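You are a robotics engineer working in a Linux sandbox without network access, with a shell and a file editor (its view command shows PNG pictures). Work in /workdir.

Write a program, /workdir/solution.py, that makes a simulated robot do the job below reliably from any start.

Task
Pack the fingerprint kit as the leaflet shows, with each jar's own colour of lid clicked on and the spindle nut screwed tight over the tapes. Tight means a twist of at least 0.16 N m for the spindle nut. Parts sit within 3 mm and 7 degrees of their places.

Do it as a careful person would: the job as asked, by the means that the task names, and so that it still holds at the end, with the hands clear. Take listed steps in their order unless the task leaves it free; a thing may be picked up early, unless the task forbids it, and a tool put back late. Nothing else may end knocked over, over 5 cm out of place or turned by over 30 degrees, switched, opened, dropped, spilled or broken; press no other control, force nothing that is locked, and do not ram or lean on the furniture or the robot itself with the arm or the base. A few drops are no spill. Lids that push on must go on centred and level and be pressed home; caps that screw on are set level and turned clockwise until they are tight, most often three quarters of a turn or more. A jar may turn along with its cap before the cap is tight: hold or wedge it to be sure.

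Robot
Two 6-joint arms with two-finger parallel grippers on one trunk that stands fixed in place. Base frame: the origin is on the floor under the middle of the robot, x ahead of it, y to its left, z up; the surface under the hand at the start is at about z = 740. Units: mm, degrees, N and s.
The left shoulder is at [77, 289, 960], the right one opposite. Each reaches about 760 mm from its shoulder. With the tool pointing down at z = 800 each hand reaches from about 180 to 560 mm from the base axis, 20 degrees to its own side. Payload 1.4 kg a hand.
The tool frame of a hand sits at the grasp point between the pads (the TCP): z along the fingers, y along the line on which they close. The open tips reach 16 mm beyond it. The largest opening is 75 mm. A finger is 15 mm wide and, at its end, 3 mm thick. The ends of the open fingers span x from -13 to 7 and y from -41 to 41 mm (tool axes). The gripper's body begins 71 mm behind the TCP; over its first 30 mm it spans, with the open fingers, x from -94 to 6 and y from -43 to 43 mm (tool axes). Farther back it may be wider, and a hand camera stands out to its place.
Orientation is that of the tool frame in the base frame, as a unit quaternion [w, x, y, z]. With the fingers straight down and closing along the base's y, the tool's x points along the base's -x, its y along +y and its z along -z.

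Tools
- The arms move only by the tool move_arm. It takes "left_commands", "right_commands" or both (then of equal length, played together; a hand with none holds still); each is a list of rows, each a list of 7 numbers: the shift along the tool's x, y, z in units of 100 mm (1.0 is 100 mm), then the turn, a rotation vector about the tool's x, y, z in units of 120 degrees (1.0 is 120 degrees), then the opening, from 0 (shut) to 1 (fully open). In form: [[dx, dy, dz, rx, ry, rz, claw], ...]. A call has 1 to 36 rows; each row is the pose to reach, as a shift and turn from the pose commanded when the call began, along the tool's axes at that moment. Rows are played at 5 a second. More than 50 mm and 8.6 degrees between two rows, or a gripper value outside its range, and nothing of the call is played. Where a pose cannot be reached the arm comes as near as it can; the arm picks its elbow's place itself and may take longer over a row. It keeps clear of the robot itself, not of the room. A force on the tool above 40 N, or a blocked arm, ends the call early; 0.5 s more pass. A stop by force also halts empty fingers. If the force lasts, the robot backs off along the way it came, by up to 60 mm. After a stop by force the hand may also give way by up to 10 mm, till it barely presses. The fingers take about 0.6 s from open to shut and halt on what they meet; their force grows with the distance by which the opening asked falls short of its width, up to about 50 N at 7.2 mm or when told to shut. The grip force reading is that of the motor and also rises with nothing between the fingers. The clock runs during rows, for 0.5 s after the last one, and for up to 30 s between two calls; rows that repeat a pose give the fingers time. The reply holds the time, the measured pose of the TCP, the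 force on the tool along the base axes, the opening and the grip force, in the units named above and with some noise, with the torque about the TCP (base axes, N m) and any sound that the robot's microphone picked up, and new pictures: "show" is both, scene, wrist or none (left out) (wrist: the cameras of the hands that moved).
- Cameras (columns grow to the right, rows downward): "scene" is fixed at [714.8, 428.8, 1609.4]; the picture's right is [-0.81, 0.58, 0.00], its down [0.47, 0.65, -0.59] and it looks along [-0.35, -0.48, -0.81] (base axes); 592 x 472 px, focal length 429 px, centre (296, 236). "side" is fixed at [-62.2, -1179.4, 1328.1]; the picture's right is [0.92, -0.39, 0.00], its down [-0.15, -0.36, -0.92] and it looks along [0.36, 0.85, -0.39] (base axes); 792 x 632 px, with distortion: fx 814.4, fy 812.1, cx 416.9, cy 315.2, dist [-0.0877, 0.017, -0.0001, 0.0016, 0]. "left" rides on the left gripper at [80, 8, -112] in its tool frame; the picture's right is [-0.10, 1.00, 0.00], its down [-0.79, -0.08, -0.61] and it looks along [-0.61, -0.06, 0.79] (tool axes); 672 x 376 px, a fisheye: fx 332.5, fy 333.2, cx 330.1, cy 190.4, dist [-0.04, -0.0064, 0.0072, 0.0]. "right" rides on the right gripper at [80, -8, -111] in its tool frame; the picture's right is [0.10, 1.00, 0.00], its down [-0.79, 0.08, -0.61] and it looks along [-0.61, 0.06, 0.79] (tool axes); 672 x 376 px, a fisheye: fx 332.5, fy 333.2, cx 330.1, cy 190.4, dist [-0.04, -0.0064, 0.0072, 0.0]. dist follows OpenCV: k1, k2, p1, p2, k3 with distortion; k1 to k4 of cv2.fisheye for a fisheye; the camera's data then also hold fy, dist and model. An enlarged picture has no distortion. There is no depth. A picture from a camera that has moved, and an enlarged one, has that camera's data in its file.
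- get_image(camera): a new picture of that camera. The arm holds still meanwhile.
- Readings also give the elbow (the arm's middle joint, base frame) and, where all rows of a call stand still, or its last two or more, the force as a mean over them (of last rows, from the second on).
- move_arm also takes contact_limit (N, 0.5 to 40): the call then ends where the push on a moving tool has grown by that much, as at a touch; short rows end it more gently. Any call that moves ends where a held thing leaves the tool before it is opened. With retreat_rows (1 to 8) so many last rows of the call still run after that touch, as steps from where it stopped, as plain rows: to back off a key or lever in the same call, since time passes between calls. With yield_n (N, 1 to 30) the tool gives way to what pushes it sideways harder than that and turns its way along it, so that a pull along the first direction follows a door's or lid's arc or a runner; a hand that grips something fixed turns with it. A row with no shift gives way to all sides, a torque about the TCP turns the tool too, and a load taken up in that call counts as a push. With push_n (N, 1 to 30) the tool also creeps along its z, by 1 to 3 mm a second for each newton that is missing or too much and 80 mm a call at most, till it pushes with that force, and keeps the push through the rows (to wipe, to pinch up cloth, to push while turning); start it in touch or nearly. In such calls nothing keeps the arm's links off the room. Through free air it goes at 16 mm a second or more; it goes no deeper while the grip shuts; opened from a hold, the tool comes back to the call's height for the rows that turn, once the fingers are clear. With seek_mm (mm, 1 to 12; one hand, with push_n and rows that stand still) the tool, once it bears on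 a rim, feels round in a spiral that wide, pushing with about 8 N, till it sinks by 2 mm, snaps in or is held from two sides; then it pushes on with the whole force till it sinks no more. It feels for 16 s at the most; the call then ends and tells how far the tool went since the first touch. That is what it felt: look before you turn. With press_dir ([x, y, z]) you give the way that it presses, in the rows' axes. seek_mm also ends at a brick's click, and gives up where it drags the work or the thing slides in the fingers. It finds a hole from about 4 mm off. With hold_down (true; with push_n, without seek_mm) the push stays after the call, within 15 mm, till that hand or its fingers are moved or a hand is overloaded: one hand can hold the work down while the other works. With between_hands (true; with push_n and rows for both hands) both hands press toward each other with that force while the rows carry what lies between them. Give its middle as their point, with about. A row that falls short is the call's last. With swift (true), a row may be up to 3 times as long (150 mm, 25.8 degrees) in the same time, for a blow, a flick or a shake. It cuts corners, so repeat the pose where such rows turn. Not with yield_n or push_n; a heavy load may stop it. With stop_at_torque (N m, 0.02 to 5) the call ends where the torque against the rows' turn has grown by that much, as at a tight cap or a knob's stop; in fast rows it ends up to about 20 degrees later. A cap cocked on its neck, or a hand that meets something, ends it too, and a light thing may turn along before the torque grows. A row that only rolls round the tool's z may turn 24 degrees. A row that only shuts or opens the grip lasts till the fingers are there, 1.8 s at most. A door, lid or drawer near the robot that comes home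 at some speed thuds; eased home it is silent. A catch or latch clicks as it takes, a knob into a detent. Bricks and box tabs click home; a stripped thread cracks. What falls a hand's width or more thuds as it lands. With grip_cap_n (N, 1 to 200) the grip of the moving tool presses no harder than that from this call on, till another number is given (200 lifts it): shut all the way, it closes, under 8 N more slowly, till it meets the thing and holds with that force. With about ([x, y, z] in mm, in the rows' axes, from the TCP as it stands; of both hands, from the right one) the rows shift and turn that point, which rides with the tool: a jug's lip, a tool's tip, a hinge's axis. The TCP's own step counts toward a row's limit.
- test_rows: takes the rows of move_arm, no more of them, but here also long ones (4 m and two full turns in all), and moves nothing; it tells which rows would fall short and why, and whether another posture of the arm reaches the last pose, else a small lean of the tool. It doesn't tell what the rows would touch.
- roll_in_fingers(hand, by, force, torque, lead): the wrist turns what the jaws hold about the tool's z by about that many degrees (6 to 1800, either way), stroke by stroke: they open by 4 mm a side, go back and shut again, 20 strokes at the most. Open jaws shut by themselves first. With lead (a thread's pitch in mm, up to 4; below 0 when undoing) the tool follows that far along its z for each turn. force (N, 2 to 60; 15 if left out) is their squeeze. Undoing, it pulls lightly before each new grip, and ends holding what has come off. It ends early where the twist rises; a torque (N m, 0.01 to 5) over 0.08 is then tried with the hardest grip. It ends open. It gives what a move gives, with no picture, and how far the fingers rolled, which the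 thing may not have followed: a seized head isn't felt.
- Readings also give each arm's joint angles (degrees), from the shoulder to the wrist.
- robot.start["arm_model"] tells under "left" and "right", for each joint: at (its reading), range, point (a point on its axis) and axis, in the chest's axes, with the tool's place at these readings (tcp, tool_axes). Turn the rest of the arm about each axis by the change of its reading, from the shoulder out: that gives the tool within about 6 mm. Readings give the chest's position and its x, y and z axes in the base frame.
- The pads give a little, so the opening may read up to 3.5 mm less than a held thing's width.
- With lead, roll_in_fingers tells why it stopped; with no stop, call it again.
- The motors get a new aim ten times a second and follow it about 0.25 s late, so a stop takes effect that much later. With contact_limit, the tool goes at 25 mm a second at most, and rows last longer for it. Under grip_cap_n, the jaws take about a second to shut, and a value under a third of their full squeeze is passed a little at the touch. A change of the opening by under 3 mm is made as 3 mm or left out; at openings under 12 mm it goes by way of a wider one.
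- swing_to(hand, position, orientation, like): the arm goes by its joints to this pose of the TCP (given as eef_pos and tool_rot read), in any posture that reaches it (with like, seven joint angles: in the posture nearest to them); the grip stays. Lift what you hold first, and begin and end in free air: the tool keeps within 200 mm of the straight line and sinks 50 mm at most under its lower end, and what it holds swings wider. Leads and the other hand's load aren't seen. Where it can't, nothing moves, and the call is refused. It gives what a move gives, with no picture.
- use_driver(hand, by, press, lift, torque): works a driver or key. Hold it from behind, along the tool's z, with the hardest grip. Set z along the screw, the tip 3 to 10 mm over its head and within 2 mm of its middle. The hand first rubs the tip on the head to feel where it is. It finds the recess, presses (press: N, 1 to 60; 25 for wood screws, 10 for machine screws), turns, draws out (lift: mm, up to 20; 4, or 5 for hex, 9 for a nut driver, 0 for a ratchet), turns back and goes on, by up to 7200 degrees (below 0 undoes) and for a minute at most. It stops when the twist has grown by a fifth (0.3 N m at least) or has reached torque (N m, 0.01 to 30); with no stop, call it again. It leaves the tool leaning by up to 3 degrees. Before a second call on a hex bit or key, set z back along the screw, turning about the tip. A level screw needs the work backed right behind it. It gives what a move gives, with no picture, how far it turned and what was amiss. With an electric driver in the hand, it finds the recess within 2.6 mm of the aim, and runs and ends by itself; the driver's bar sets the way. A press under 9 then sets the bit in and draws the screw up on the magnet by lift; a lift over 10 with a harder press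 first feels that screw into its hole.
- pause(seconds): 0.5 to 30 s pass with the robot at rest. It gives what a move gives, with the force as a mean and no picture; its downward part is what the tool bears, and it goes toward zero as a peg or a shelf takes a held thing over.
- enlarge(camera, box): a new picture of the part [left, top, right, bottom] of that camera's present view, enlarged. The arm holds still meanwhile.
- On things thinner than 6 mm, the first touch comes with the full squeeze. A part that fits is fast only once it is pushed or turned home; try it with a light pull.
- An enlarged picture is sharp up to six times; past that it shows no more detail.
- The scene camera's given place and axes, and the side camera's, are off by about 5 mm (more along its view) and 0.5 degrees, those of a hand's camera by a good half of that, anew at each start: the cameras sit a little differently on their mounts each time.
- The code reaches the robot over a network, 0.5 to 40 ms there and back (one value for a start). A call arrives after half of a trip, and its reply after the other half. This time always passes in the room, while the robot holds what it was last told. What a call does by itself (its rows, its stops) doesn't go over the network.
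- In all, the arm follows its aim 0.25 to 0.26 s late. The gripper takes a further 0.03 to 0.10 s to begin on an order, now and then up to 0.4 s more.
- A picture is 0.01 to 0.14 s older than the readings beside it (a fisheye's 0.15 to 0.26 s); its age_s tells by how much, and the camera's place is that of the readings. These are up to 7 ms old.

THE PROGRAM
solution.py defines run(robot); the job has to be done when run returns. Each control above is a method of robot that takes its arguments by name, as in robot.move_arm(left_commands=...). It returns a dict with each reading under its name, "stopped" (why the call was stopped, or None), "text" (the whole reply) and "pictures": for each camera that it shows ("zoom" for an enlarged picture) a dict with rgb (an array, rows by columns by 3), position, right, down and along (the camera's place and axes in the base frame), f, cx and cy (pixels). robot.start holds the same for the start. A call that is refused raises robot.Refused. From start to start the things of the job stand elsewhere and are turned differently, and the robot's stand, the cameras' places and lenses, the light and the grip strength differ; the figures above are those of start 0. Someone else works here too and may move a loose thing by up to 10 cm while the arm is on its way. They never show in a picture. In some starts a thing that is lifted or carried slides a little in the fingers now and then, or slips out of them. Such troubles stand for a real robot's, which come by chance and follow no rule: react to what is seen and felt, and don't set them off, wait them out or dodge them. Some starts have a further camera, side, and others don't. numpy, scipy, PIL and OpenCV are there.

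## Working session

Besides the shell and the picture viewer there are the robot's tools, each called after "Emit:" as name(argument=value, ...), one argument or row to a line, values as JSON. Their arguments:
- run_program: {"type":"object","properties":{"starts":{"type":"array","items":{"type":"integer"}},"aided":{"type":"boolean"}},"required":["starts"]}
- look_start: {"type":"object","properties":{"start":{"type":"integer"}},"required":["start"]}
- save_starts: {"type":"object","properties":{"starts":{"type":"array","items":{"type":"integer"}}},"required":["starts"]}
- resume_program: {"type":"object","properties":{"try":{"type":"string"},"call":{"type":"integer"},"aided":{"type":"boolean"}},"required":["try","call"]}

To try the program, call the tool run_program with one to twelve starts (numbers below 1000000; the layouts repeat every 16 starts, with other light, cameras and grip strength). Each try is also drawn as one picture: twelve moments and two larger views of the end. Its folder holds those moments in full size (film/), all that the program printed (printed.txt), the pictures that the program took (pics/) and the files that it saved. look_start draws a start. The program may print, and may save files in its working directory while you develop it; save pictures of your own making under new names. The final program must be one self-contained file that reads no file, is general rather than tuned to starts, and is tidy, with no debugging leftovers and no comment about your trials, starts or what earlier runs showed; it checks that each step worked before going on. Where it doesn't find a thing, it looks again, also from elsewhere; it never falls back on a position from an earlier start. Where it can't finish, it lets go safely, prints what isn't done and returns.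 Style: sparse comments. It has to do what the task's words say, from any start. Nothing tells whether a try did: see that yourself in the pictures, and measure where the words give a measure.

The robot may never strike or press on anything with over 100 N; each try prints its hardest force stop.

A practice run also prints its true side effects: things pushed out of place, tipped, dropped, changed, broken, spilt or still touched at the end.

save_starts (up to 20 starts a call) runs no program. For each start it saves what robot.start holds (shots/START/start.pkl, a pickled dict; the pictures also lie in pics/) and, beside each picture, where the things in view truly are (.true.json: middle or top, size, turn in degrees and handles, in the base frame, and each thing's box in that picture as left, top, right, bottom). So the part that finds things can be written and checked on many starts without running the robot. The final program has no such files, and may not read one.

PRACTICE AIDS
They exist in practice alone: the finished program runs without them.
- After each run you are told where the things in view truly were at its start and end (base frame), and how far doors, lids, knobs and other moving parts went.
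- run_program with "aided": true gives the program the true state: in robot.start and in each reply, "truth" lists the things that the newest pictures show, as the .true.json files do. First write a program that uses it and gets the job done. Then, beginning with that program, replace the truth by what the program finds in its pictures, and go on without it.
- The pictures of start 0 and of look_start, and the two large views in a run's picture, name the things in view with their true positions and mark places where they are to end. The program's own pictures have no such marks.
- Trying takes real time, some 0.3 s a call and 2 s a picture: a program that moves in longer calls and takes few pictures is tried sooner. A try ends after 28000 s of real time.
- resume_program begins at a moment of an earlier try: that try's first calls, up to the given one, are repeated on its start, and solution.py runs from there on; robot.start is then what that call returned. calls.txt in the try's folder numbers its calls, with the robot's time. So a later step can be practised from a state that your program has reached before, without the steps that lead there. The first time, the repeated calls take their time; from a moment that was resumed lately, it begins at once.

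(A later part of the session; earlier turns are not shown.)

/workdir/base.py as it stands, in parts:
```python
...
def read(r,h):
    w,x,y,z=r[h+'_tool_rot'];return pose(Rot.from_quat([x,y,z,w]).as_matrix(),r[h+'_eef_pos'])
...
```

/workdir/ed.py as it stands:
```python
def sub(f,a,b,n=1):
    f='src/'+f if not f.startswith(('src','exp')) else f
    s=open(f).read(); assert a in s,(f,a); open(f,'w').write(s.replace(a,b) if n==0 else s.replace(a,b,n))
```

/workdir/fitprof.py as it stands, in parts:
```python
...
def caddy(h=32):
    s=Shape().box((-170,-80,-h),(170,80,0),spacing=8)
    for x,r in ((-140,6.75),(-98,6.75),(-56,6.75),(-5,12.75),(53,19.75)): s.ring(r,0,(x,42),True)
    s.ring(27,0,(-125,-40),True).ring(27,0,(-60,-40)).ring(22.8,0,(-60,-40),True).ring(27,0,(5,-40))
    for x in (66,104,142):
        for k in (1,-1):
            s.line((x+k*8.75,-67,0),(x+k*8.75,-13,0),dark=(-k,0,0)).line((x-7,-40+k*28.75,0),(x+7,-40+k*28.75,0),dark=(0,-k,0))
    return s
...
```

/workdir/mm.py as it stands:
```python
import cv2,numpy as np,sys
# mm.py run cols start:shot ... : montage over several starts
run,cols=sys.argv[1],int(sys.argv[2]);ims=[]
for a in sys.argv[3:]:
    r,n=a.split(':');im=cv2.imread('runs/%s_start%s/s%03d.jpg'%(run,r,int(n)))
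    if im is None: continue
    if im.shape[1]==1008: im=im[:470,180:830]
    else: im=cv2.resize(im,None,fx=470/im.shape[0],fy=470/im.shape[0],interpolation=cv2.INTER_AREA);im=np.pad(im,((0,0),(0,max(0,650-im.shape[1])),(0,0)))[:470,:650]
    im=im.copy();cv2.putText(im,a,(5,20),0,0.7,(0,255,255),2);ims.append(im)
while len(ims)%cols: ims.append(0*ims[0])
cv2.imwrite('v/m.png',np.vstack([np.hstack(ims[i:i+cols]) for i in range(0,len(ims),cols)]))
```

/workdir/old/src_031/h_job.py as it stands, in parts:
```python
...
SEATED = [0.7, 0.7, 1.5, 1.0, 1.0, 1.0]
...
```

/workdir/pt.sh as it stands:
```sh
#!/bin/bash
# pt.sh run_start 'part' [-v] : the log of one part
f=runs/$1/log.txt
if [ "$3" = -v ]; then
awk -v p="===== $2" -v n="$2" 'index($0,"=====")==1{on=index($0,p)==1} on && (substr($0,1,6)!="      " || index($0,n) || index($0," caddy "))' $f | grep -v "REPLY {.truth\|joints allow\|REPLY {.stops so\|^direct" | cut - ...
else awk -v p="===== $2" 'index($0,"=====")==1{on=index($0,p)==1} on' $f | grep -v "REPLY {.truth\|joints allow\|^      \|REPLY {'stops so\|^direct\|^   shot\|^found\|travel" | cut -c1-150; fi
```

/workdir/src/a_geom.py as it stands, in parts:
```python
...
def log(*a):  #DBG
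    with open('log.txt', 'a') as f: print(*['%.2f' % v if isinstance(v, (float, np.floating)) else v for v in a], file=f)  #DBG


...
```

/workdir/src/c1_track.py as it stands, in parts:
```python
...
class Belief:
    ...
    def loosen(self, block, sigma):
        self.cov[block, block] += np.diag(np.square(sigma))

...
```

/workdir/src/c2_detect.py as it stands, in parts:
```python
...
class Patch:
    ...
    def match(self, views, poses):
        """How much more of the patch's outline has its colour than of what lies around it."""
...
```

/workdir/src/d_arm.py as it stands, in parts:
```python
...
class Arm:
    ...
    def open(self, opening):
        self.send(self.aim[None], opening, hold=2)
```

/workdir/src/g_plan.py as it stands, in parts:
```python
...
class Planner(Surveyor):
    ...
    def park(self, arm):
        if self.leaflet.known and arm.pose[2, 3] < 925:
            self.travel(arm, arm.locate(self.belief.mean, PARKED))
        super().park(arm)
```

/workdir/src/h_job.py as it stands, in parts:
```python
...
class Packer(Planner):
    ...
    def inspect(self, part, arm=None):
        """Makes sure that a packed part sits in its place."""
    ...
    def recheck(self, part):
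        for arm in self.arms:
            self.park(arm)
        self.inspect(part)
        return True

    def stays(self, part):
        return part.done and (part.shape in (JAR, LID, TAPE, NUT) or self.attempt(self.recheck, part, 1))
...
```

```bash
cd /workdir && python3 - <<'E'
from ed import sub
sub('h_job.py','''            self.park(arm)
        self.inspect(part)
''','''            self.park(arm)
        self.belief.loosen(self.caddy.block, [1, 1, 0.3, 0.03, 0.03, 0.3])
        self.belief.loosen(part.block, SEATED)
        self.inspect(part)
''')
E
./pt.sh 076_start223 'ink box' -v | head -70; python3 mm.py 076 3 223:94 223:95 223:96 223:97 223:98 223:99
```

```text
===== ink box 72.72
plan ink box 4.58 right Grip(width=56, tips=44, heading=0) pitch -5.00 heading -64.55 site None q [-22.07  47.51  79.35  56.73  83.36  41.93
  travel right [ 445.49 -401.08  860.14] via 0.00 0.00 860.14 800.00 1.47 [1.  0.9 1. ]
      right ink box NO share 0.20 n 19 of 95 sur 2.00 [-0.11  0.09 -0.34 -0.08 -0.02  0.04]
    DOUBT ink box right share [0.2] [0.65] merit -14.67 7.89 [-6.21  0.66  0.29  0.11  0.14  0.86]
      scene caddy ok share 0.91 n 117 of 127 sur 0.49 [ 0.09 -0.01  0.05  0.    0.   -0.  ]
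      side caddy NO share 1.00 n 15 of 15 sur 0.18 [-0.02  0.01 -0.02 -0.    0.    0.  ]
      right ink box NO share 0.20 n 19 of 95 sur 2.01 [-0.1   0.09 -0.34 -0.08 -0.02  0.04]
      scene ink box NO share 0.18 n 6 of 33 sur 0.95 [ 0.28  0.16  0.13  0.17 -0.24 -0.04]
      side ink box NO share 0.42 n 13 of 30 sur 3.75 [-0.57  0.02 -0.69 -0.04  0.2   0.58]
    DOUBT ink box right+scene+side share [0.2  0.18 0.42] [0.49 0.72 0.35] merit -32.84 -3.81 [-27.76  -7.85   1.52  -3.72  -0.29   3.64]
   shot 94 t 462.70
   shot 95 t 462.70
   shot 96 t 462.70
    lower [ 0.28  1.08 -0.07] dq [ 0.3  -0.3   5.22 -5.64  0.    0.  ] err [-0.13 -0.1   0.02 -0.01  0.03 -0.18]
      right ink box NO share 0.39 n 38 of 95 sur 6.19 [-1.3   1.09  2.68  0.12 -0.7   0.31]
    DOUBT ink box right share [0.39] [0.54] merit -19.93 1.63 [-2.9  -4.63  1.26 -0.09 -0.2   1.29]
      scene caddy ok share 0.93 n 133 of 142 sur 0.39 [ 0.07 -0.01  0.05  0.    0.    0.  ]
      side caddy NO share 1.00 n 15 of 15 sur 0.17 [ 0.01 -0.01  0.01 -0.   -0.   -0.  ]
      right ink box NO share 0.43 n 42 of 95 sur 6.34 [-1.36  1.14  2.71  0.16 -0.68  0.44]
      scene ink box NO share 0.63 n 12 of 19 sur 0.49 [ 0.03  0.05  0.    0.08 -0.06  0.09]
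      side ink box NO share 0.71 n 12 of 17 sur 4.25 [-4.5   3.1   0.75  2.17  3.4   1.2 ]
    DOUBT ink box right+scene+side share [0.43 0.63 0.71] [0.5  0.84 0.33] merit -13.70 -6.04 [-2.94 -4.61  1.32 -0.04 -0.13  1.28]
   shot 97 t 465.30
   shot 98 t 465.30
   shot 99 t 465.30
  colour -0.12 share [0.5] [95]
    lower [9.61 8.84 5.38] dq [-0.01  4.06  0.18 -4.36  0.   -1.07] err [ 0.08  0.27  0.23  0.75  3.9  -0.54]
    lower [ 0.38 -0.13 -0.15] dq [-0.4   0.85  0.72 -1.67  0.    0.  ] err [-0.02  0.14 -0.23  0.32 -0.06 -0.04]
  off [-0.28  0.23  0.12 -0.23 -0.1  -0.14]
  gripped 0.00
FAILURE ink box the fingers did not close on it 
  travel right [ 204.98 -398.99 1044.36] via 0.00 0.00 867.15 800.00 2.20 [1. 1. 1.]
      scene caddy ok share 0.72 n 347 of 482 sur 0.03 [ 0. -0.  0. -0. -0.  0.]
      side caddy ok share 0.85 n 213 of 251 sur 0.40 [-0.01  0.   -0.01  0.    0.    0.  ]
      scene caddy ok share 0.72 n 346 of 482 sur 0.03 [ 0. -0.  0. -0. -0.  0.]
   shot 100 t 485.00
      side caddy ok share 0.85 n 213 of 251 sur 0.37 [-0.01  0.   -0.01  0.    0.    0.  ]
   shot 101 t 485.00
      scene caddy ok share 0.90 n 434 of 482 sur 0.07 [ 0.02 -0.    0.01 -0.   -0.    0.  ]
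   shot 102 t 485.00
      scene caddy ok share 0.82 n 395 of 482 sur 0.05 [ 0.01 -0.    0.01  0.    0.   -0.  ]
   shot 103 t 485.00
      side caddy ok share 0.88 n 209 of 237 sur 0.25 [-0.01  0.   -0.01  0.   -0.    0.  ]
   shot 104 t 485.00
      side caddy ok share 0.86 n 215 of 251 sur 0.25 [ 0.01 -0.    0.01  0.    0.    0.  ]
   shot 105 t 485.00
      left caddy ok share 0.92 n 301 of 344 sur 1.87 [ 0.09  1.99  1.15  0.19 -0.06  0.09]
   shot 106 t 489.80
      left caddy ok share 0.80 n 381 of 485 sur 1.41 [-0.5   0.9  -0.06  0.05  0.03  0.13]
   shot 107 t 492.80
      left caddy ok share 0.86 n 328 of 388 sur 3.39 [-1.14  0.54 -0.64  0.14  0.27 -0.15]
   shot 108 t 495.90
      left caddy ok share 0.80 n 258 of 323 sur 2.14 [-0.26 -1.57 -0.3  -0.19  0.07 -0.14]
   shot 109 t 500.20
   shot 110 t 506.80
   shot 111 t 510.30
   shot 112 t 514.10
      left caddy ok share 0.82 n 94 of 109 sur 2.00 [-1.48  1.21 -1.6   0.05  0.19  0.08]
   shot 113 t 518.30
      right caddy ok share 0.85 n 248 of 301 sur 1.60 [-0.21  0.91  0.8   0.21 -0.01  0.08]
   shot 114 t 525.20
      right caddy ok share 0.87 n 420 of 489 sur 2.02 [ 0.34  0.3  -0.21 -0.02  0.01 -0.21]
   shot 115 t 528.10
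      right caddy ok share 0.93 n 147 of 154 sur 1.71 [-1.21  0.    0.31  0.03  0.13  0.13]
   shot 116 t 531.20
      right caddy ok share 0.90 n 327 of 368 sur 1.68 [-0.07 -0.09 -0.21 -0.02 -0.06  0.16]
   shot 117 t 535.30
      right caddy ok share 0.82 n 191 of 235 sur 1.63 [-0.66  0.11  0.3  -0.04  0.12 -0.12]
   shot 118 t 542.00
```

View /workdir/v/m.png

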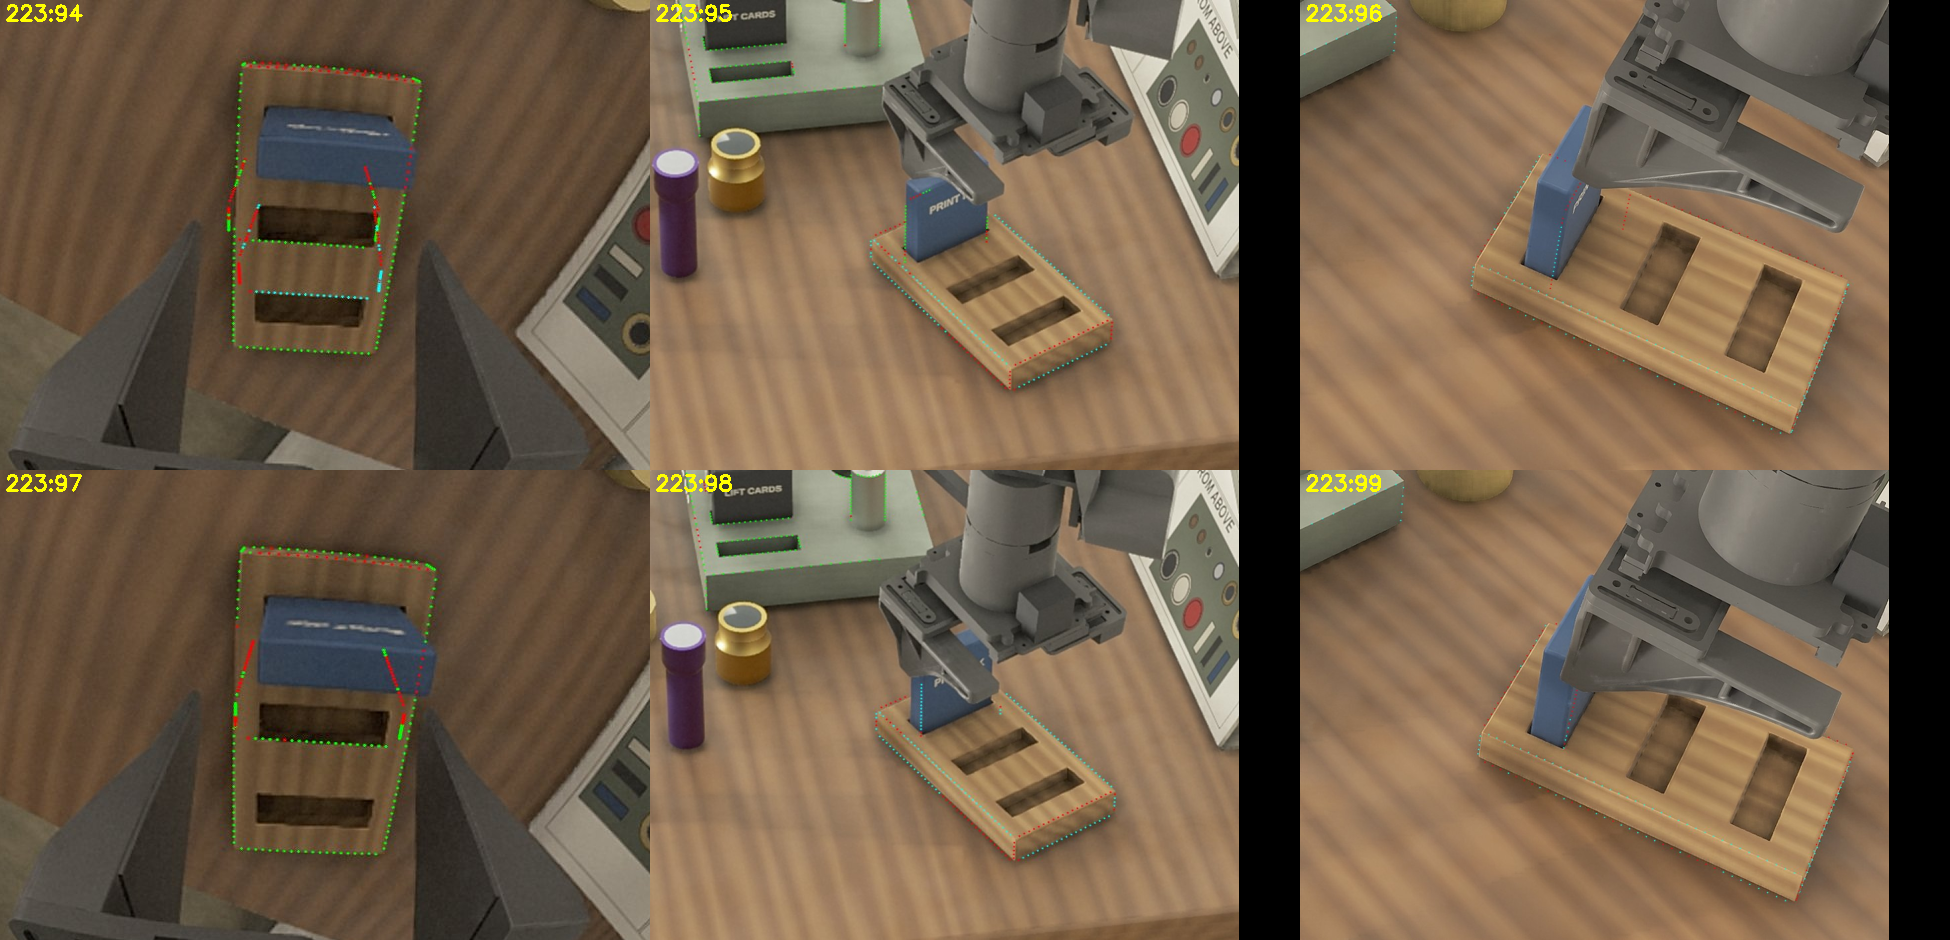

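```bash
cd /workdir && grep -n "ink box" runs/076_start223/log.txt | cut -c1-170 | head -70; grep -n "found" runs/076_start223/log.txt | head -30; ls runs/076_start223 | grep -v '^[sh][0-9]'
```

```text
108:gone ['black jar', 'white jar', 'red jar', 'black lid', 'white lid', 'red lid', 'white cards', 'black cards', 'ink box', 'lower tape', 'upper tape', 'spindle nut', 't
115:found ink box 0.78 [ 445.17 -379.5 ] 118.50 next [0. 0.]
133:      scene ink box ok share 0.84 n 52 of 68 sur 5.83 [-15.44   8.07  -0.1   -1.27  -2.05  -2.7 ]
154:      side ink box NO share 0.41 n 30 of 74 sur 3.14 [ 1.05 -0.05  0.38  0.29 -0.98  2.28]
185:      scene ink box NO share 0.60 n 37 of 62 sur 2.44 [ 0.6  -0.18  0.15 -0.84 -0.59  0.25]
215:      side ink box NO share 0.41 n 30 of 74 sur 3.35 [ 2.41 -1.07  0.48 -0.61 -2.2  -0.68]
572:      right ink box ok share 0.78 n 73 of 94 sur 5.83 [-2.66  0.73 -0.04  0.08 -0.76  3.32]
578:      right ink box NO share 0.34 n 32 of 95 sur 1.30 [-0.12  0.1  -0.22 -0.03  0.07  0.  ]
586:      right ink box NO share 0.35 n 33 of 95 sur 2.76 [-0.3   0.13 -0.29 -0.05 -0.16  0.2 ]
659:===== ink box 72.72
661:plan ink box 4.58 right Grip(width=56, tips=44, heading=0) pitch -5.00 heading -64.55 site None q [-22.07  47.51  79.35  56.73  83.36  41.93]
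664:      right ink box NO share 0.20 n 19 of 95 sur 2.00 [-0.11  0.09 -0.34 -0.08 -0.02  0.04]
665:    DOUBT ink box right share [0.2] [0.65] merit -14.67 7.89 [-6.21  0.66  0.29  0.11  0.14  0.86]
670:      right ink box NO share 0.20 n 19 of 95 sur 2.01 [-0.1   0.09 -0.34 -0.08 -0.02  0.04]
671:      scene ink box NO share 0.18 n 6 of 33 sur 0.95 [ 0.28  0.16  0.13  0.17 -0.24 -0.04]
672:      side ink box NO share 0.42 n 13 of 30 sur 3.75 [-0.57  0.02 -0.69 -0.04  0.2   0.58]
673:    DOUBT ink box right+scene+side share [0.2  0.18 0.42] [0.49 0.72 0.35] merit -32.84 -3.81 [-27.76  -7.85   1.52  -3.72  -0.29   3.64]
679:      right ink box NO share 0.39 n 38 of 95 sur 6.19 [-1.3   1.09  2.68  0.12 -0.7   0.31]
680:    DOUBT ink box right share [0.39] [0.54] merit -19.93 1.63 [-2.9  -4.63  1.26 -0.09 -0.2   1.29]
685:      right ink box NO share 0.43 n 42 of 95 sur 6.34 [-1.36  1.14  2.71  0.16 -0.68  0.44]
686:      scene ink box NO share 0.63 n 12 of 19 sur 0.49 [ 0.03  0.05  0.    0.08 -0.06  0.09]
687:      side ink box NO share 0.71 n 12 of 17 sur 4.25 [-4.5   3.1   0.75  2.17  3.4   1.2 ]
688:    DOUBT ink box right+scene+side share [0.43 0.63 0.71] [0.5  0.84 0.33] merit -13.70 -6.04 [-2.94 -4.61  1.32 -0.04 -0.13  1.28]
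697:FAILURE ink box the fingers did not close on it 
876:gone ['ink box']
877:found ink box 0.81 [ 448.85 -378.8 ] 112.50 next [0.]
878:fallen ink box 1.02 1.10 [ 447.09 -378.95  788.  ] [0. 1. 0.] [-0.9  -0.43]
886:      scene ink box ok share 0.74 n 89 of 120 sur 3.38 [ 6.51  0.2  -2.58  1.83  1.22 -1.59]
900:      side ink box NO share 0.72 n 68 of 120 sur 8.39 [-4.45  1.88  3.05 -2.7  -2.41  0.14]
931:      scene ink box NO share 0.62 n 75 of 120 sur 2.74 [-0.64  0.02 -0.18  0.89  0.71  0.8 ]
949:      side ink box NO share 0.75 n 72 of 120 sur 8.92 [-4.52  1.92  3.18 -2.48 -2.5   0.38]
959:plan ink box 54.25 right Grip(width=16, tips=42, heading=90) pitch 80.00 heading 24.01 site [ 221.42 -433.5 ] q [ -5.81  53.88  69.31  61.36  95.27 -29.82]
963:      right ink box NO share 0.41 n 65 of 160 sur 5.97 [-1.4   1.79  2.2   0.18 -1.33  0.32]
964:    DOUBT ink box right share [0.41] [0.96] merit -22.59 16.98 [-4.56  0.06  1.26  2.71 -2.51  0.53]
969:      right ink box NO share 0.41 n 66 of 160 sur 5.97 [-1.39  1.79  2.19  0.19 -1.35  0.33]
970:      scene ink box NO share 0.51 n 58 of 115 sur 3.83 [-1.26  0.03  0.27  0.22  0.27  0.98]
971:      side ink box NO share 0.43 n 52 of 120 sur 5.49 [-3.38  1.07  1.82 -1.79 -0.62 -0.18]
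972:    DOUBT ink box right+scene+side share [0.41 0.51 0.43] [0.86 0.06 0.33] merit -48.24 -15.35 [-5.75 -0.11  1.13  2.64 -1.6   1.79]
979:      right ink box ok share 0.71 n 85 of 140 sur 3.40 [ 0.44  0.56  0.01  0.09 -0.38  0.15]
980:    DOUBT ink box right share [0.71] [0.78] merit 12.99 15.76 [ 0.84  0.16 -0.16  0.08 -1.06 -0.02]
985:      right ink box ok share 0.70 n 84 of 140 sur 3.36 [ 0.43  0.56  0.    0.09 -0.37  0.15]
986:      scene ink box NO share 0.09 n 9 of 95 sur 0.92 [ 0.02  0.18  0.01 -0.03 -0.01  0.01]
987:      side ink box NO share 0.27 n 30 of 111 sur 2.50 [ 0.27 -0.02 -0.02 -0.01 -0.04 -0.17]
988:    DOUBT ink box right+scene+side share [0.7  0.09 0.27] [0.78 0.09 0.42] merit -16.07 -10.72 [ 0.84  0.16 -0.17  0.08 -1.06 -0.02]
998:      right ink box ok share 0.70 n 85 of 106 sur 3.83 [ 0.9   2.17  0.52 -0.09  0.23 -0.98]
999:    DOUBT ink box right share [0.7] [0.8] merit 2.84 9.48 [ 0.49  7.46  1.86 10.95  0.09  0.41]
1004:      right ink box ok share 0.70 n 85 of 106 sur 3.83 [ 0.9   2.17  0.54 -0.14  0.22 -0.97]
1005:      scene ink box NO share 0.23 n 19 of 80 sur 4.05 [-0.02  0.82  0.85 -1.42  0.08  0.06]
1006:      side ink box NO share 0.55 n 41 of 75 sur 3.27 [ 0.23 -0.77 -0.14  0.05 -0.18 -0.12]
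1007:    DOUBT ink box right+scene+side share [0.7  0.23 0.55] [0.62 0.46 0.74] merit -20.25 10.65 [ 0.05 11.43  1.38 15.14  0.47  0.79]
1016:      right ink box NO share 0.38 n 32 of 85 sur 1.77 [-0.17  0.1   0.02  0.1   0.01  0.05]
1017:    DOUBT ink box right share [0.38] [0.85] merit 5.06 11.36 [-0.24  2.1   4.38  0.86 -0.33 -0.42]
1022:      right ink box NO share 0.38 n 32 of 85 sur 1.75 [-0.17  0.09  0.02  0.1   0.01  0.05]
1023:      scene ink box NO share 0.21 n 21 of 96 sur 4.58 [-0.43  3.18  0.64  1.66  0.12  0.2 ]
1024:      side ink box NO share 0.41 n 33 of 80 sur 2.46 [-0.04  1.7   0.27  1.03  0.03  0.06]
1025:    DOUBT ink box right+scene+side share [0.38 0.21 0.41] [0.85 0.27 0.19] merit -26.28 -16.68 [-0.24  2.11  4.35  0.82 -0.32 -0.43]
1031:      right ink box ok share 0.90 n 89 of 99 sur 1.23 [-0.01  0.59  0.22  0.23 -0.08 -0.02]
1035:      right ink box ok share 0.96 n 135 of 140 sur 1.11 [-0.79 -0.25 -0.73  0.71  0.16  0.22]
1038:plan ink box 34.24 right Grip(width=16, tips=42, heading=90) pitch 51.25 heading -30.14 site [ 250. -450.] q [-35.3   57.79  85.4   73.48  93.5   -4.11]
1042:      right ink box ok share 0.96 n 96 of 100 sur 2.68 [ 0.49 -0.69  0.22  0.23 -0.02 -0.25]
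1047:      right ink box ok share 0.94 n 113 of 120 sur 1.00 [-0.03 -0.23 -0.07 -0.26 -0.   -0.04]
1054:      right ink box ok share 1.00 n 109 of 89 sur 1.32 [ 0.21 -0.75  0.06 -0.54  0.02 -0.65]
1061:      right ink box ok share 0.95 n 104 of 109 sur 1.05 [-0.    0.29  0.01 -0.06  0.01 -0.01]
1065:      right ink box ok share 0.98 n 107 of 109 sur 1.89 [ 0.02  0.58  0.12  0.22 -0.04 -0.01]
1069:      right ink box ok share 1.00 n 96 of 96 sur 1.21 [-0.91  0.54  0.28  0.77 -0.03  0.32]
1072:plan ink box 5.65 right Grip(width=56, tips=44, heading=0) pitch -5.00 heading -59.00 site None q [-42.64  20.86 125.42  36.58  88.26  16.16]
1076:      right ink box ok share 0.99 n 119 of 120 sur 3.64 [-0.2  -1.37  0.43 -0.92 -0.11 -0.13]
1081:      right ink box ok share 0.98 n 118 of 120 sur 2.03 [ 0.1   0.09  0.09 -0.11 -0.1   0.06]
1088:      right ink box ok share 1.00 n 63 of 63 sur 0.48 [-0.07  0.03  0.3  -0.05  0.04  0.11]
1098:      right ink box ok share 0.98 n 62 of 63 sur 1.62 [-0.13  0.04 -0.18  0.05  0.45  0.03]
109:found black jar 0.65 [349.38 222.21] 0.00 next [0.45 0.58]
110:found white jar 0.65 [212.71 145.33] 0.00 next [0.43 0.59]
111:found red jar 0.81 [653.46  82.13] 0.00 next [0.   0.66]
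112:found black lid 0.81 [548.93  68.8 ] 0.00 next [0.48 0.68]
113:found white lid 0.82 [222.27 279.73] 0.00 next [0.44 0.49]
114:found red lid 0.87 [239.07  61.33] 0.00 next [0.31 0.6 ]
115:found ink box 0.78 [ 445.17 -379.5 ] 118.50 next [0. 0.]
116:found lower tape 0.61 [ 237.5  -239.75] 0.00 next [0.   0.58]
117:found upper tape 0.58 [ 523.25 -210.5 ] 0.00 next [0.   0.61]
118:found spindle nut 0.85 [ 192.5 -153.5] 0.00 next [0.52 0.85]
119:found torch 0.64 [ 272.08 -359.58] 0.00 next [0. 0.]
120:found loupe 0.43 [ 318.83 -292.25] 0.00 next [0.23 0.27]
121:found outer brush 0.67 [429. 272.] 0.00 next [0.   0.64]
122:found inner brush 0.64 [448. 169.] 0.00 next [0.   0.67]
123:found wand 0.59 [438.5 220.5] 0.00 next []
124:found white cards 0.71 [ 466.83 -422.83] 118.50 next [0. 0.]
125:found black cards 0.79 [ 486.33 -468.33] 118.50 next [0. 0.]
877:found ink box 0.81 [ 448.85 -378.8 ] 112.50 next [0.]
calls.txt
d040.pkl
d046.pkl
d052.pkl
d065.pkl
d070.pkl
d081.pkl
d087.pkl
d093.pkl
d099.pkl
d153.pkl
d159.pkl
d165.pkl
d196.pkl
d202.pkl
d212.pkl
d224.pkl
d230.pkl
film
film.png
fits.pkl
log.txt
pics
printed.txt
solution.py
```

```bash
cd /workdir && cat st.py; cat src/c2_detect.py
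```

```text
import sys,re,glob
# st.py run : one line per part and start
for d in sorted(glob.glob('runs/%s_start*'%sys.argv[1]),key=lambda s:int(s.split('start')[1])):
    if len(sys.argv)>2 and d.split('start')[1] not in sys.argv[2:]: continue
    print('##',d[5:]);cur=None;out=[]
    for l in open(d+'/log.txt'):
        if l.startswith('====='):
            cur=[' '.join(l.split()[1:-1])];out.append(cur)
        elif cur is None: continue
        elif l.startswith('plan'):
            m=re.search(r'([\d.]+) (left|right) Grip\(width=([\d.]+).*pitch (-?\d+)',l);cur.append('%s%s/%.0f%s%s'%(m[2][0].upper(),m[4],float(m[1]),'e' if m[3]=='56' else '','' if 'site None' in l else '>'))
        elif l.startswith('  RIM'): cur.append('RIM')
        elif 'NOT SEEN' in l: cur.append('ns')
        elif 'since the first touch' in l: cur.append('seek')
        elif l.startswith('FAILURE'): cur.append('F(%s)'%l.split(cur[0])[-1].strip()[:24])
        elif l.startswith('strokes'): cur.append('strokes '+' '.join(l.split()[i] for i in (2,4,-1)))
        elif 'snap' in l and 'REPLY' in l: cur.append('snap')
        elif 'REPLY' in l and 'stopped' not in l and 'heard' not in l: pass
        elif 'REPLY' in l: cur.append('<%s>'%re.sub(r'stopped in row \d+ \(\w+ hand\): ','',l.split("': '")[1])[:26] if "': '" in l else '<?>')
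    for c in out:
        r=[]
        for x in c[1:]:
            if r and r[-1][0]==x: r[-1][1]+=1
            else: r.append([x,1])
        s=' '.join(x+('*%d'%n if n>1 else '') for x,n in r)
        if len(r)>1+('lid' in c[0]) or '-a' in sys.argv: print('  ',c[0]+':',s[:330])
from c1_track import *
#MAIN


# ---------------------------------------------------------------- finding things by colour

WOOD, GLARE, GREEN, BLACK, WHITE, RED, ORANGE, BLUE, PURPLE, YELLOW, BRASS, HIDDEN = range(12)
COLOURS = np.array([  # warmth, magenta and brightness against the table's, then their spreads
    (0.02, -0.02, -0.05, 0.11, 0.05, 0.45), (-0.16, 0.01, 0.45, 0.07, 0.04, 0.3), (-0.35, -0.115, 0.3, 0.08, 0.035, 0.35),
    (-0.36, 0.02, -0.7, 0.1, 0.06, 0.5), (-0.34, -0.01, 0.7, 0.08, 0.035, 0.35), (0.5, 0.7, -0.4, 0.25, 0.2, 0.55),
    (0.56, 0.08, -0.45, 0.17, 0.09, 0.45), (-0.85, 0.04, -0.15, 0.15, 0.07, 0.4), (-0.4, 0.8, -0.9, 0.2, 0.28, 0.4),
    (0.04, -0.22, 0.6, 0.09, 0.05, 0.22), (0.35, -0.33, -0.15, 0.25, 0.1, 0.5)], np.float32)
OPPONENTS = np.array([(0.707, 0, -0.707), (0.707, -1.414, 0.707), (0.333, 0.333, 0.333)], np.float32).T
WORK_LOW, WORK_HIGH = np.array([170, -620]), np.array([800, 600])


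class View:
    """A picture taken from a known place, as a map of colour names."""

    def __init__(self, picture, place, robot_solids):
        self.picture, self.eye, self.to_camera = picture, place[:3, 3], inverse(place)
        shades = np.log(cv2.GaussianBlur(picture.rgb.astype(np.float32), (0, 0), 0.8) + 6) @ OPPONENTS
        shades -= self.table_shade(shades)
        cost = [(((shades - mean) / spread) ** 2).sum(-1) + 2 * np.log(spread.prod()) for mean, spread in COLOURS.reshape(-1, 2, 3)]
        self.names = np.pad(np.argmin(cost, 0).astype(np.uint8)[1:-1, 1:-1], 1, constant_values=HIDDEN)
        self.cover(robot_solids)

    name = 'view'  #DBG
    def camera(self, x, picture):
        return inverse(self.to_camera)

    def cover(self, solids):
        for T, half in zip(solids.frames, solids.half):
            cuts = np.linspace(-1, 1, int(half[1] / 50) + 2)
            for span in zip(cuts, cuts[1:]):
                corners = apply(self.to_camera @ T, grid((-1, 0, 1), span, (-1, 0, 1)) * (half + 4))
                if corners[:, 2].max() > 20:
                    hull = cv2.convexHull(self.picture.project(corners[corners[:, 2] > 0]).round().astype(np.int32))
                    cv2.fillConvexPoly(self.names, hull, HIDDEN)

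    def table_shade(self, shades):
        pixels = self.picture.project(apply(self.to_camera, grid(range(200, 800, 6), range(-500, 550, 6), [TABLE])))
        found = sample(shades, np.vstack([pixels[self.picture.holds(pixels)], self.picture.centre]))
        shade = np.array([0.4, -0.02, 0])
        for _ in range(4):
            weights = np.exp(-(((found - shade)[:, :2] / [0.1, 0.06]) ** 2).sum(1)) + 1e-9
            shade = weights @ found / weights.sum()
        return shade.astype(np.float32)

    def colours(self, points):
        local = apply(self.to_camera, points)
        u, v = np.moveaxis(np.clip(self.picture.project(local).round(), 0, self.picture.size - 1).astype(int), -1, 0)
        names = np.where(local[..., 2] > 20, self.names[v, u], HIDDEN)
        return names, (names != HIDDEN) * np.minimum(1, self.picture.focal[0] / norm(local, axis=-1)) ** 2

    def lettering(self, T):
        """How plainly a line of print shows near the top of a card pack at this pose."""
        eye = locus(inverse(T), self.eye)
        points = apply(T, grid([8 * np.sign(eye[0])], range(-18, 19, 3), (41, 49, 57)))
        shades = np.log(sample(self.picture.linear, self.picture.project(apply(self.to_camera, points))).sum(1) + 0.03)
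        ridge = np.median(shades.reshape(-1, 3) @ [-0.5, 1, -0.5])
        return min(abs(ridge), 0.2) * self.colours(points)[1].min() * abs(unit(eye)[0])


class Patch:
    """The part of a thing that has one colour, as an upright box or cylinder."""

    def __init__(self, colour, half, bottom, top, is_round=True):
        self.colour, self.centre, self.half = colour, (bottom + top) / 2 * Z, np.array([*half, (top - bottom) / 2])
        self.body = Solids([(pose(), Shape().solid(self.centre, self.half, is_round).solids)])
        self.step = np.clip(np.median(self.half) / 3, 4, 16)
        lattice = np.outer(np.arange(100), 1.22074 ** -np.arange(1, 4)) % 1
        self.points = self.centre + (2 * lattice - 1) * (self.half + 2.5 * self.step)

    def match(self, views, poses):
        """How much more of the patch's outline has its colour than of what lies around it."""
        points, sums = apply(poses, self.points), np.zeros((2, 2, len(poses)))
        for view in views:
            names, weights = view.colours(points)
            if weights.any():
                eyes = np.repeat(apply(inverse(poses), view.eye[None]), len(self.points), 1)
                inside = self.body.hide(eyes.reshape(-1, 3), (3 * self.points - 2 * eyes).reshape(-1, 3)).reshape(names.shape)
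                weights = weights * np.array([inside, ~inside])
                sums += [(weights * (names == self.colour)).sum(-1), weights.sum(-1)]
        return sums[0, 0] / (sums[1, 0] + 6) - (sums[0, 1] + 6) / (sums[1, 1] + 12)

    def spots(self, views, height, low, high, taken):
        xs, ys = np.arange(low[0], high[0], self.step), np.arange(low[1], high[1], self.step)
        spots, total, weight = grid(xs, ys, [height]), 0, 0.1
        for names, weights in (view.colours(spots) for view in views):
            total, weight = total + weights * (names == self.colour), weight + weights
        share = (total / weight).reshape(len(xs), len(ys))
        peaks = cv2.blur(share, (3, 3)) - cv2.blur(share, (int(4 * self.half.max() / self.step) | 1,) * 2)
        order = np.argsort(-np.where(taken.distance(spots, 5) > 3, peaks.ravel(), -1))
        return spots[order[:250]]

    def search(self, views, rest, yaws, low, high, taken):
        """The likeliest poses, each the resting pose turned and shifted on the level, with their scores."""
        centre = apply(rest, self.centre[None])[0]
        spots = self.spots(views, centre[2], low, high, taken)[::1 + len(yaws) // 4]
        place = lambda rows: pose(rows[:, :3]) @ spin(Z, rows[:, 3]) @ pose(-centre) @ rest
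        rows = np.array([(*spot, yaw) for spot in spots for yaw in yaws])
        scores, found = self.match(views, place(rows)), []
        while len(rows) and len(found) < 4:
            best = rows[scores.argmax()]
            apart = norm(rows[:, :2] - best[:2], axis=1) > 6 * self.step
            rows, scores = rows[apart], scores[apart]
            moves = grid(*[(-self.step, 0, self.step)] * 2, [0], (-6, 0, 6) if len(yaws) > 1 else [0])
            for scale in (1, 1, 0.5, 0.25):
                near = self.match(views, place(best + scale * moves))
                best = best + scale * moves[near.argmax()]
            found.append((near.max() * (best[0] > WORK_LOW[0]), place(best[None])[0]))
        return sorted(found, key=lambda item: -item[0])
```

```bash
cd /workdir && sed -n 955,1012p runs/076_start223/log.txt | grep -n "shot\|travel\|lower\|gripped" | cut -c1-140; python3 mm.py 076 3 223:103 223:105 223:128 223:129 223:134 223:135
```

```text
3:   shot 127 t 558.30
6:  travel right [ 463.72 -378.81  854.35] via 0.00 0.00 854.35 800.00 2.05 [1. 1. 1.]
19:   shot 128 t 592.50
20:   shot 129 t 592.50
21:   shot 130 t 592.50
22:    lower [-0.34 -0.08  0.13] dq [-0.48 -2.24  7.02 -6.67 -2.54 -1.94] err [-0.04 -0.13  0.21 -0.18 -0.08  0.04]
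35:   shot 131 t 595.30
36:   shot 132 t 595.30
37:   shot 133 t 595.30
38:    lower [-1.1   1.05 -0.28] dq [ 0.48  2.3   4.09 -6.61  0.   -0.79] err [ 0.01 -0.   -0.09 -0.09  0.27 -0.3 ]
39:    lower [-0.79 -0.62  0.53] dq [ 0.42  0.79  0.57 -1.68  0.    0.  ] err [ 0.16  0.06 -0.01 -0.16  0.   -0.06]
41:  gripped 15.50
54:   shot 134 t 605.30
55:   shot 135 t 605.30
56:   shot 136 t 605.30
```

View /workdir/v/m.png

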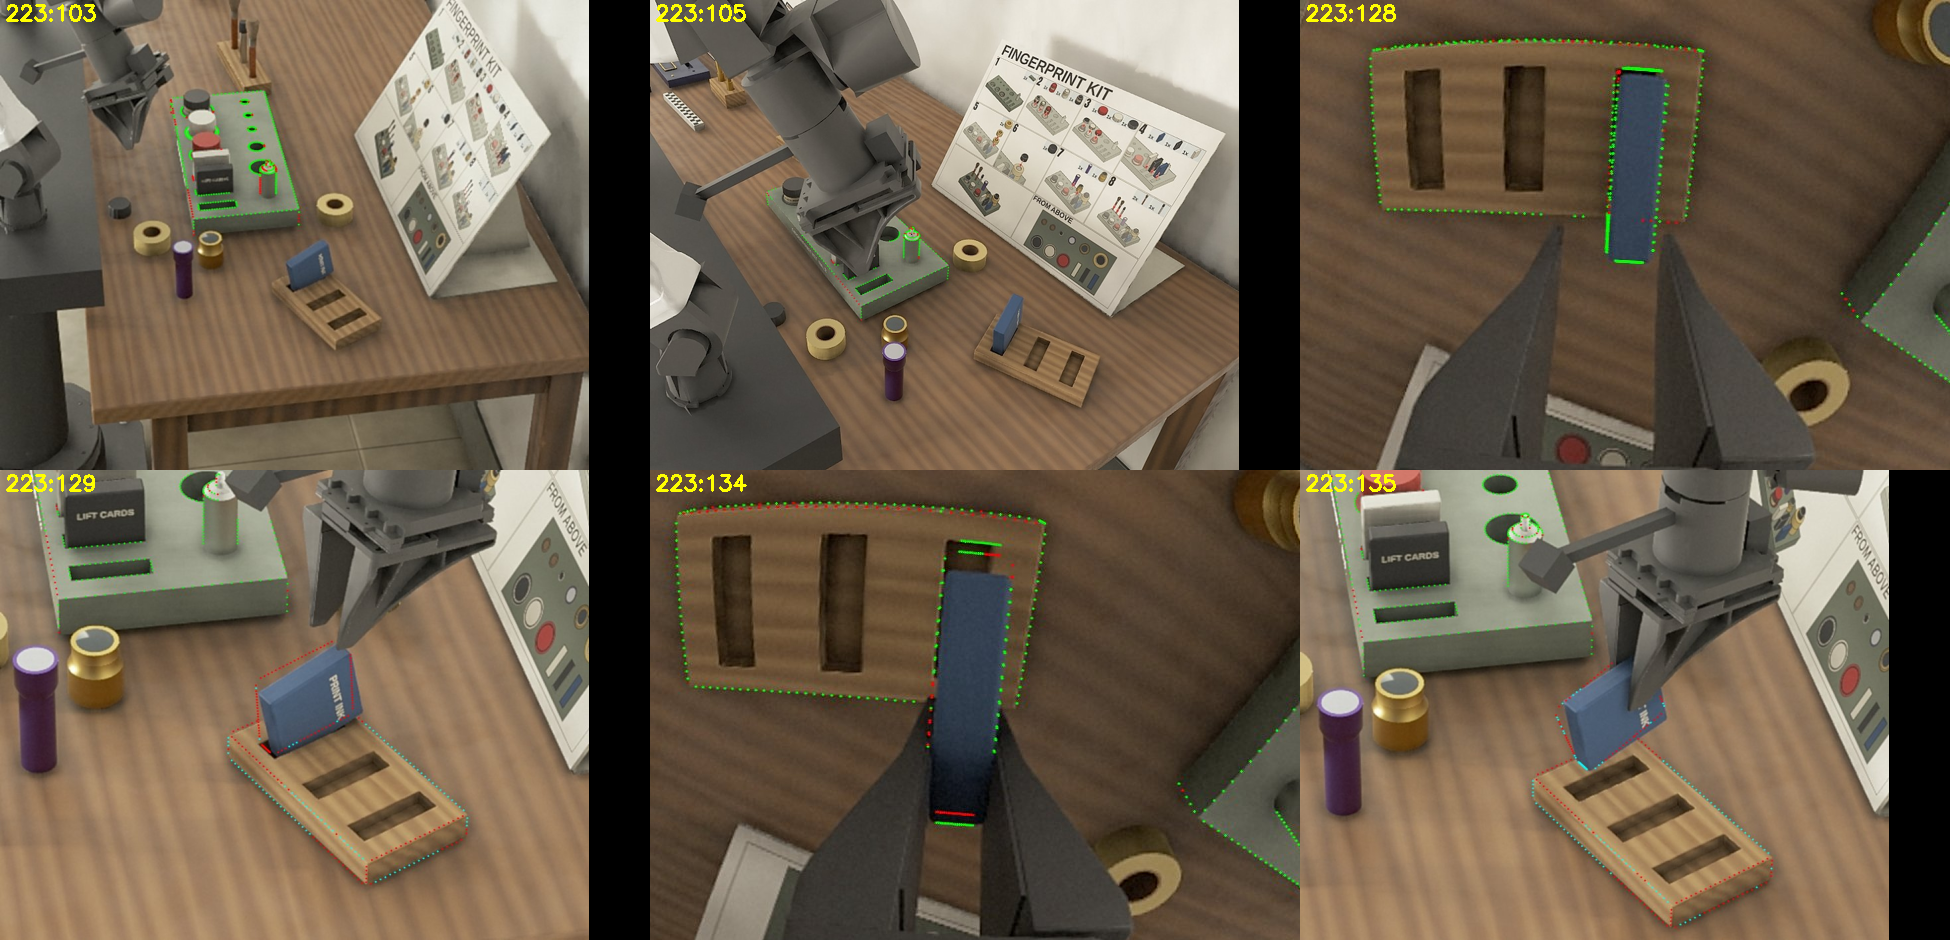

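```bash
cd /workdir && cat > t78.py <<'E'
import glob,re,numpy as np
tot=0;rows=[]
for d in sorted(glob.glob('runs/0[5-7][0-9]_start*')):
    r=d[5:8]
    if r not in('051','052','053','055','057','069','076'): continue
    try: L=open(d+'/log.txt').read().split('\n')
    except: continue
    i=next(i for i,l in enumerate(L) if l.startswith('found'))
    j=next(i for i,l in enumerate(L) if l.startswith('plan'))
    for l in L[i:j]:
        m=re.match(r'\s+(scene|side) (.*) ok share ([\d.]+) n (\d+) of (\d+) sur ([\d.]+) \[(.*)\]',l)
        if m and m[2] not in('caddy','leaflet','card rack','brush rack'):
            v=np.array(m[7].split(),float);tot+=1
            if float(m[6])>4 or np.hypot(*v[:2])>7:
                k=next((k for k,x in enumerate(L) if x.startswith('plan '+m[2])),None)
                nxt=[]
                if k:
                    for x in L[k:k+60]:
                        if x.startswith('  gripped') or x.startswith('FAILURE'): nxt.append(x.strip()[:40]);break
                        if m[2] in x and ('DOUBT' in x and '+' in x): nxt.append('D'+x[x.rindex('['):][:20])
                        elif m[2] in x and not nxt and re.match(r'\s+(left|right)',x): nxt.append(x.split('share')[1][:5]+x[x.rindex('['):][:14])
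                print(d[5:],m[1],m[2],m[3],m[5],'sur',m[6],v[:2],'|',*nxt)
print(tot)
E
python3 t78.py | cut -c1-190
```

```text
051_start153 scene inner brush 0.77 151 sur 2.82 [-6.97  2.36] |  0.45[ 1.46  0.8  - gripped 22.80
051_start157 side black cards 0.87 74 sur 4.67 [-0.03  1.6 ] |  0.89[ 1.71  0.38 - gripped 55.70
052_start160 scene outer brush 0.86 151 sur 4.89 [ 1.75 -0.28] |  0.52[-0.    0.02   gripped 22.10
052_start160 side white jar 0.80 186 sur 4.52 [-0.4  -1.06] |  0.79[ 0.15 -0.07 - gripped 41.20
052_start161 scene black cards 0.93 111 sur 3.88 [-10.62   3.87] |  0.63[-0.11 -0.02 - FAILURE black cards the hand does not ge
052_start163 side black lid 0.82 72 sur 4.04 [ 0.67 -0.36] |  0.62[ 0.28 -0.52 - D[ 0.73 -0.98 -0.03 - gripped 43.20
052_start163 side black cards 1.00 72 sur 6.34 [-2.8   0.62] |  0.91[-0.25  0.04   gripped 55.60
052_start164 side wand 0.79 75 sur 5.31 [0.97 0.92] |  0.84[-0.08 -0.01 - gripped 15.00
052_start165 scene outer brush 0.70 140 sur 3.41 [ 8.23 -0.41] |  0.21[ 0.17  0.19 - D[-11.97   0.53  -0.3 gripped 22.60
053_start168 scene black jar 0.79 158 sur 1.79 [-0.53 -7.29] |  0.18[ 0.01 -0.1  - FAILURE black jar it is not where it was
053_start168 scene upper tape 0.78 156 sur 2.59 [-7.58 -3.07] |  0.97[-0.07  0.1  - gripped 53.30
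053_start168 side white jar 0.79 177 sur 4.61 [-0.94 -0.82] |  0.83[ 2.6  -3.36   D[ 2.65 -3.29  0.21 - gripped 41.00
053_start169 side white cards 1.00 74 sur 4.10 [ 0.87 -0.22] |  1.00[-0.13 -0.21   gripped 55.60
053_start171 scene wand 0.92 46 sur 3.16 [7.97 1.04] |  0.27[-2.47 -0.04 - D[-5.13 -0.2  -0.24 - gripped 14.70
053_start173 scene ink box 1.00 111 sur 4.59 [1.354e+01 1.000e-02] |  0.17[-0.21 -0.01   D[-13.4   -0.24   0.7 gripped 54.70
053_start174 side inner brush 0.77 147 sur 3.18 [-7.29  1.16] |  0.22[ 0.16 -0.08   D[ 0.61 -0.86  0.01   gripped 22.50
053_start175 side ink box 0.96 74 sur 4.29 [ 0.21 -0.11] |  0.94[-0.36  0.49   gripped 54.60
055_start179 side ink box 0.91 74 sur 5.57 [2.29 3.24] |  0.62[-0.02 -0.09 - D[ 0.4  -0.91  0.27 - gripped 54.80
055_start180 side ink box 0.96 74 sur 4.36 [1.56 0.09] |  0.99[ 0.01 -0.11   gripped 54.70
055_start181 scene white cards 0.97 69 sur 2.25 [ 4.08 -5.85] |  0.97[-0.06  0.41 - gripped 15.60
055_start181 side black cards 0.93 74 sur 4.69 [2.95 0.19] |  0.84[ 0.28 -0.51   D[ 0.43 -3.98 -0.05 - gripped 15.60
055_start182 side wand 0.75 79 sur 4.60 [-4.98 -1.19] |  0.71[ 0.07  0.01   gripped 14.70
055_start182 side loupe 0.87 71 sur 6.11 [-0.23  0.78] |  0.83[ 0.   -0.   - gripped 35.30
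055_start183 side ink box 0.93 74 sur 4.18 [-0.27 -0.89] |  0.95[-0.19 -0.11   gripped 54.70
055_start184 scene black cards 0.93 74 sur 4.46 [-11.4   -5.08] |  0.01[ 0.08 -0.01   D[12.21  1.2  -0.53   gripped 55.40
055_start184 scene ink box 0.97 69 sur 3.68 [-10.53   1.1 ] |  0.35[-0.57  0.23 - D[11.63 -0.13  0.16   gripped 54.80
055_start184 scene upper tape 0.86 156 sur 2.55 [-8.    0.82] |  0.91[ 0.17  0.17   gripped 53.10
055_start184 scene outer brush 0.73 153 sur 2.72 [ 6.88 -1.43] |  0.80[-1.21 -0.71 - D[-2.72 -1.41 -0.15   gripped 22.80
055_start184 side black cards 0.82 67 sur 4.15 [ 0.67 -0.78] |  0.01[ 0.08 -0.01   D[12.21  1.2  -0.53   gripped 55.40
055_start185 scene outer brush 0.70 151 sur 3.07 [ 7.13 -1.86] |  0.24[ 3.19 -1.4    D[-6.33  3.97 -0.48   gripped 22.40
057_start188 scene black cards 0.87 67 sur 3.83 [11.43 -2.66] |  0.41[ 0.55  0.14   D[-11.41   0.99  -0.0 gripped 55.60
057_start188 scene ink box 1.00 74 sur 3.80 [11.16 -1.82] |  0.65[ 0.17  0.12 - D[-9.71  1.19  0.65 - gripped 54.80
057_start188 side white cards 1.00 71 sur 6.14 [-1.96 -1.86] |  0.85[ 0.63 -0.7    D[ 0.55 -1.26  0.53 - gripped 55.60
057_start190 side ink box 0.93 74 sur 4.58 [ 1.05 -0.42] |  0.94[0.29 0.1  0.4 gripped 54.90
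057_start190 side inner brush 0.74 149 sur 4.26 [-0.56  0.01] |  0.69[ 0.   -0.   - gripped 22.70
057_start193 scene upper tape 0.86 155 sur 2.25 [-7.24 -1.33] |  0.79[ 0.02  0.   - gripped 53.30
057_start193 scene outer brush 0.77 149 sur 3.35 [ 8.53 -1.69] |  0.27[-0.51  0.55 - D[-8.22  7.59 -0.04   gripped 22.70
057_start193 side red jar 0.80 86 sur 4.21 [0.27 0.67] |  0.75[-0.06  0.01 - gripped 41.00
057_start194 side loupe 0.92 133 sur 8.58 [-1.36 -1.65] |  0.80[ 0.01 -0.22   D[ 0.39 -0.54 -0.   - gripped 35.80
057_start195 scene ink box 1.00 74 sur 4.22 [12.62 -1.11] |  0.06[-0.    0.     D[-15.68  -0.03   0.1 gripped 54.70
057_start195 side red lid 0.89 61 sur 4.14 [ 0.7  -0.75] |  0.58[ 0.27 -0.21   D[ 0.43 -0.32 -0.05 - gripped 42.80
057_start195 side black cards 0.95 74 sur 4.10 [0.51 0.37] |  0.93[ 0.17 -0.06   gripped 55.80
057_start195 side spindle nut 0.90 68 sur 4.28 [-0.92 -0.05] |  0.81[ 0.59  2.7  - gripped 34.00
057_start195 scene loupe 0.85 141 sur 5.00 [-1.16 -0.64] | D[0. 0. 0. 0. 0. 0.] gripped 36.00
057_start197 side black cards 0.84 74 sur 7.74 [0.06 1.01] |  0.92[-0.2   0.1    gripped 15.60
057_start199 side loupe 0.78 141 sur 4.02 [-1.13 -0.34] |  0.82[ 1.28 -0.61   gripped 35.30
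069_start144 scene white jar 0.69 172 sur 2.09 [ 2.43 -7.14] |  0.36[-0.16  1.34 - D[-1.62  6.63 -0.17 - gripped 40.90
069_start151 side white jar 0.83 179 sur 4.49 [0.24 0.79] |  0.72[ 0.1  -0.78 - gripped 41.00
076_start214 side black cards 0.77 74 sur 4.74 [0.07 0.6 ] |  0.73[ 0.09  0.07 - gripped 55.50
076_start218 side black cards 0.85 74 sur 4.73 [1.68 0.57] |  0.64[-0.03 -0.05 - D[-0.89 -0.11  0.01   gripped 55.40
076_start220 side ink box 1.00 74 sur 4.12 [-1.17 -1.38] |  0.75[ 0.13  0.21   gripped 54.70
076_start221 side loupe 0.91 41 sur 5.14 [-0.73 -1.61] |  0.88[ 0.08  0.22 - gripped 35.50
076_start223 scene ink box 0.84 68 sur 5.83 [-15.44   8.07] |  0.20[-0.11  0.09 - D[-27.76  -7.85   1.5 D[-2.94 -4.61  1.32 - gripped 0.00
076_start223 scene outer brush 0.74 92 sur 4.40 [-3.31  0.48] |  0.65[ 0.02 -0.03 - gripped 22.60
4810
```

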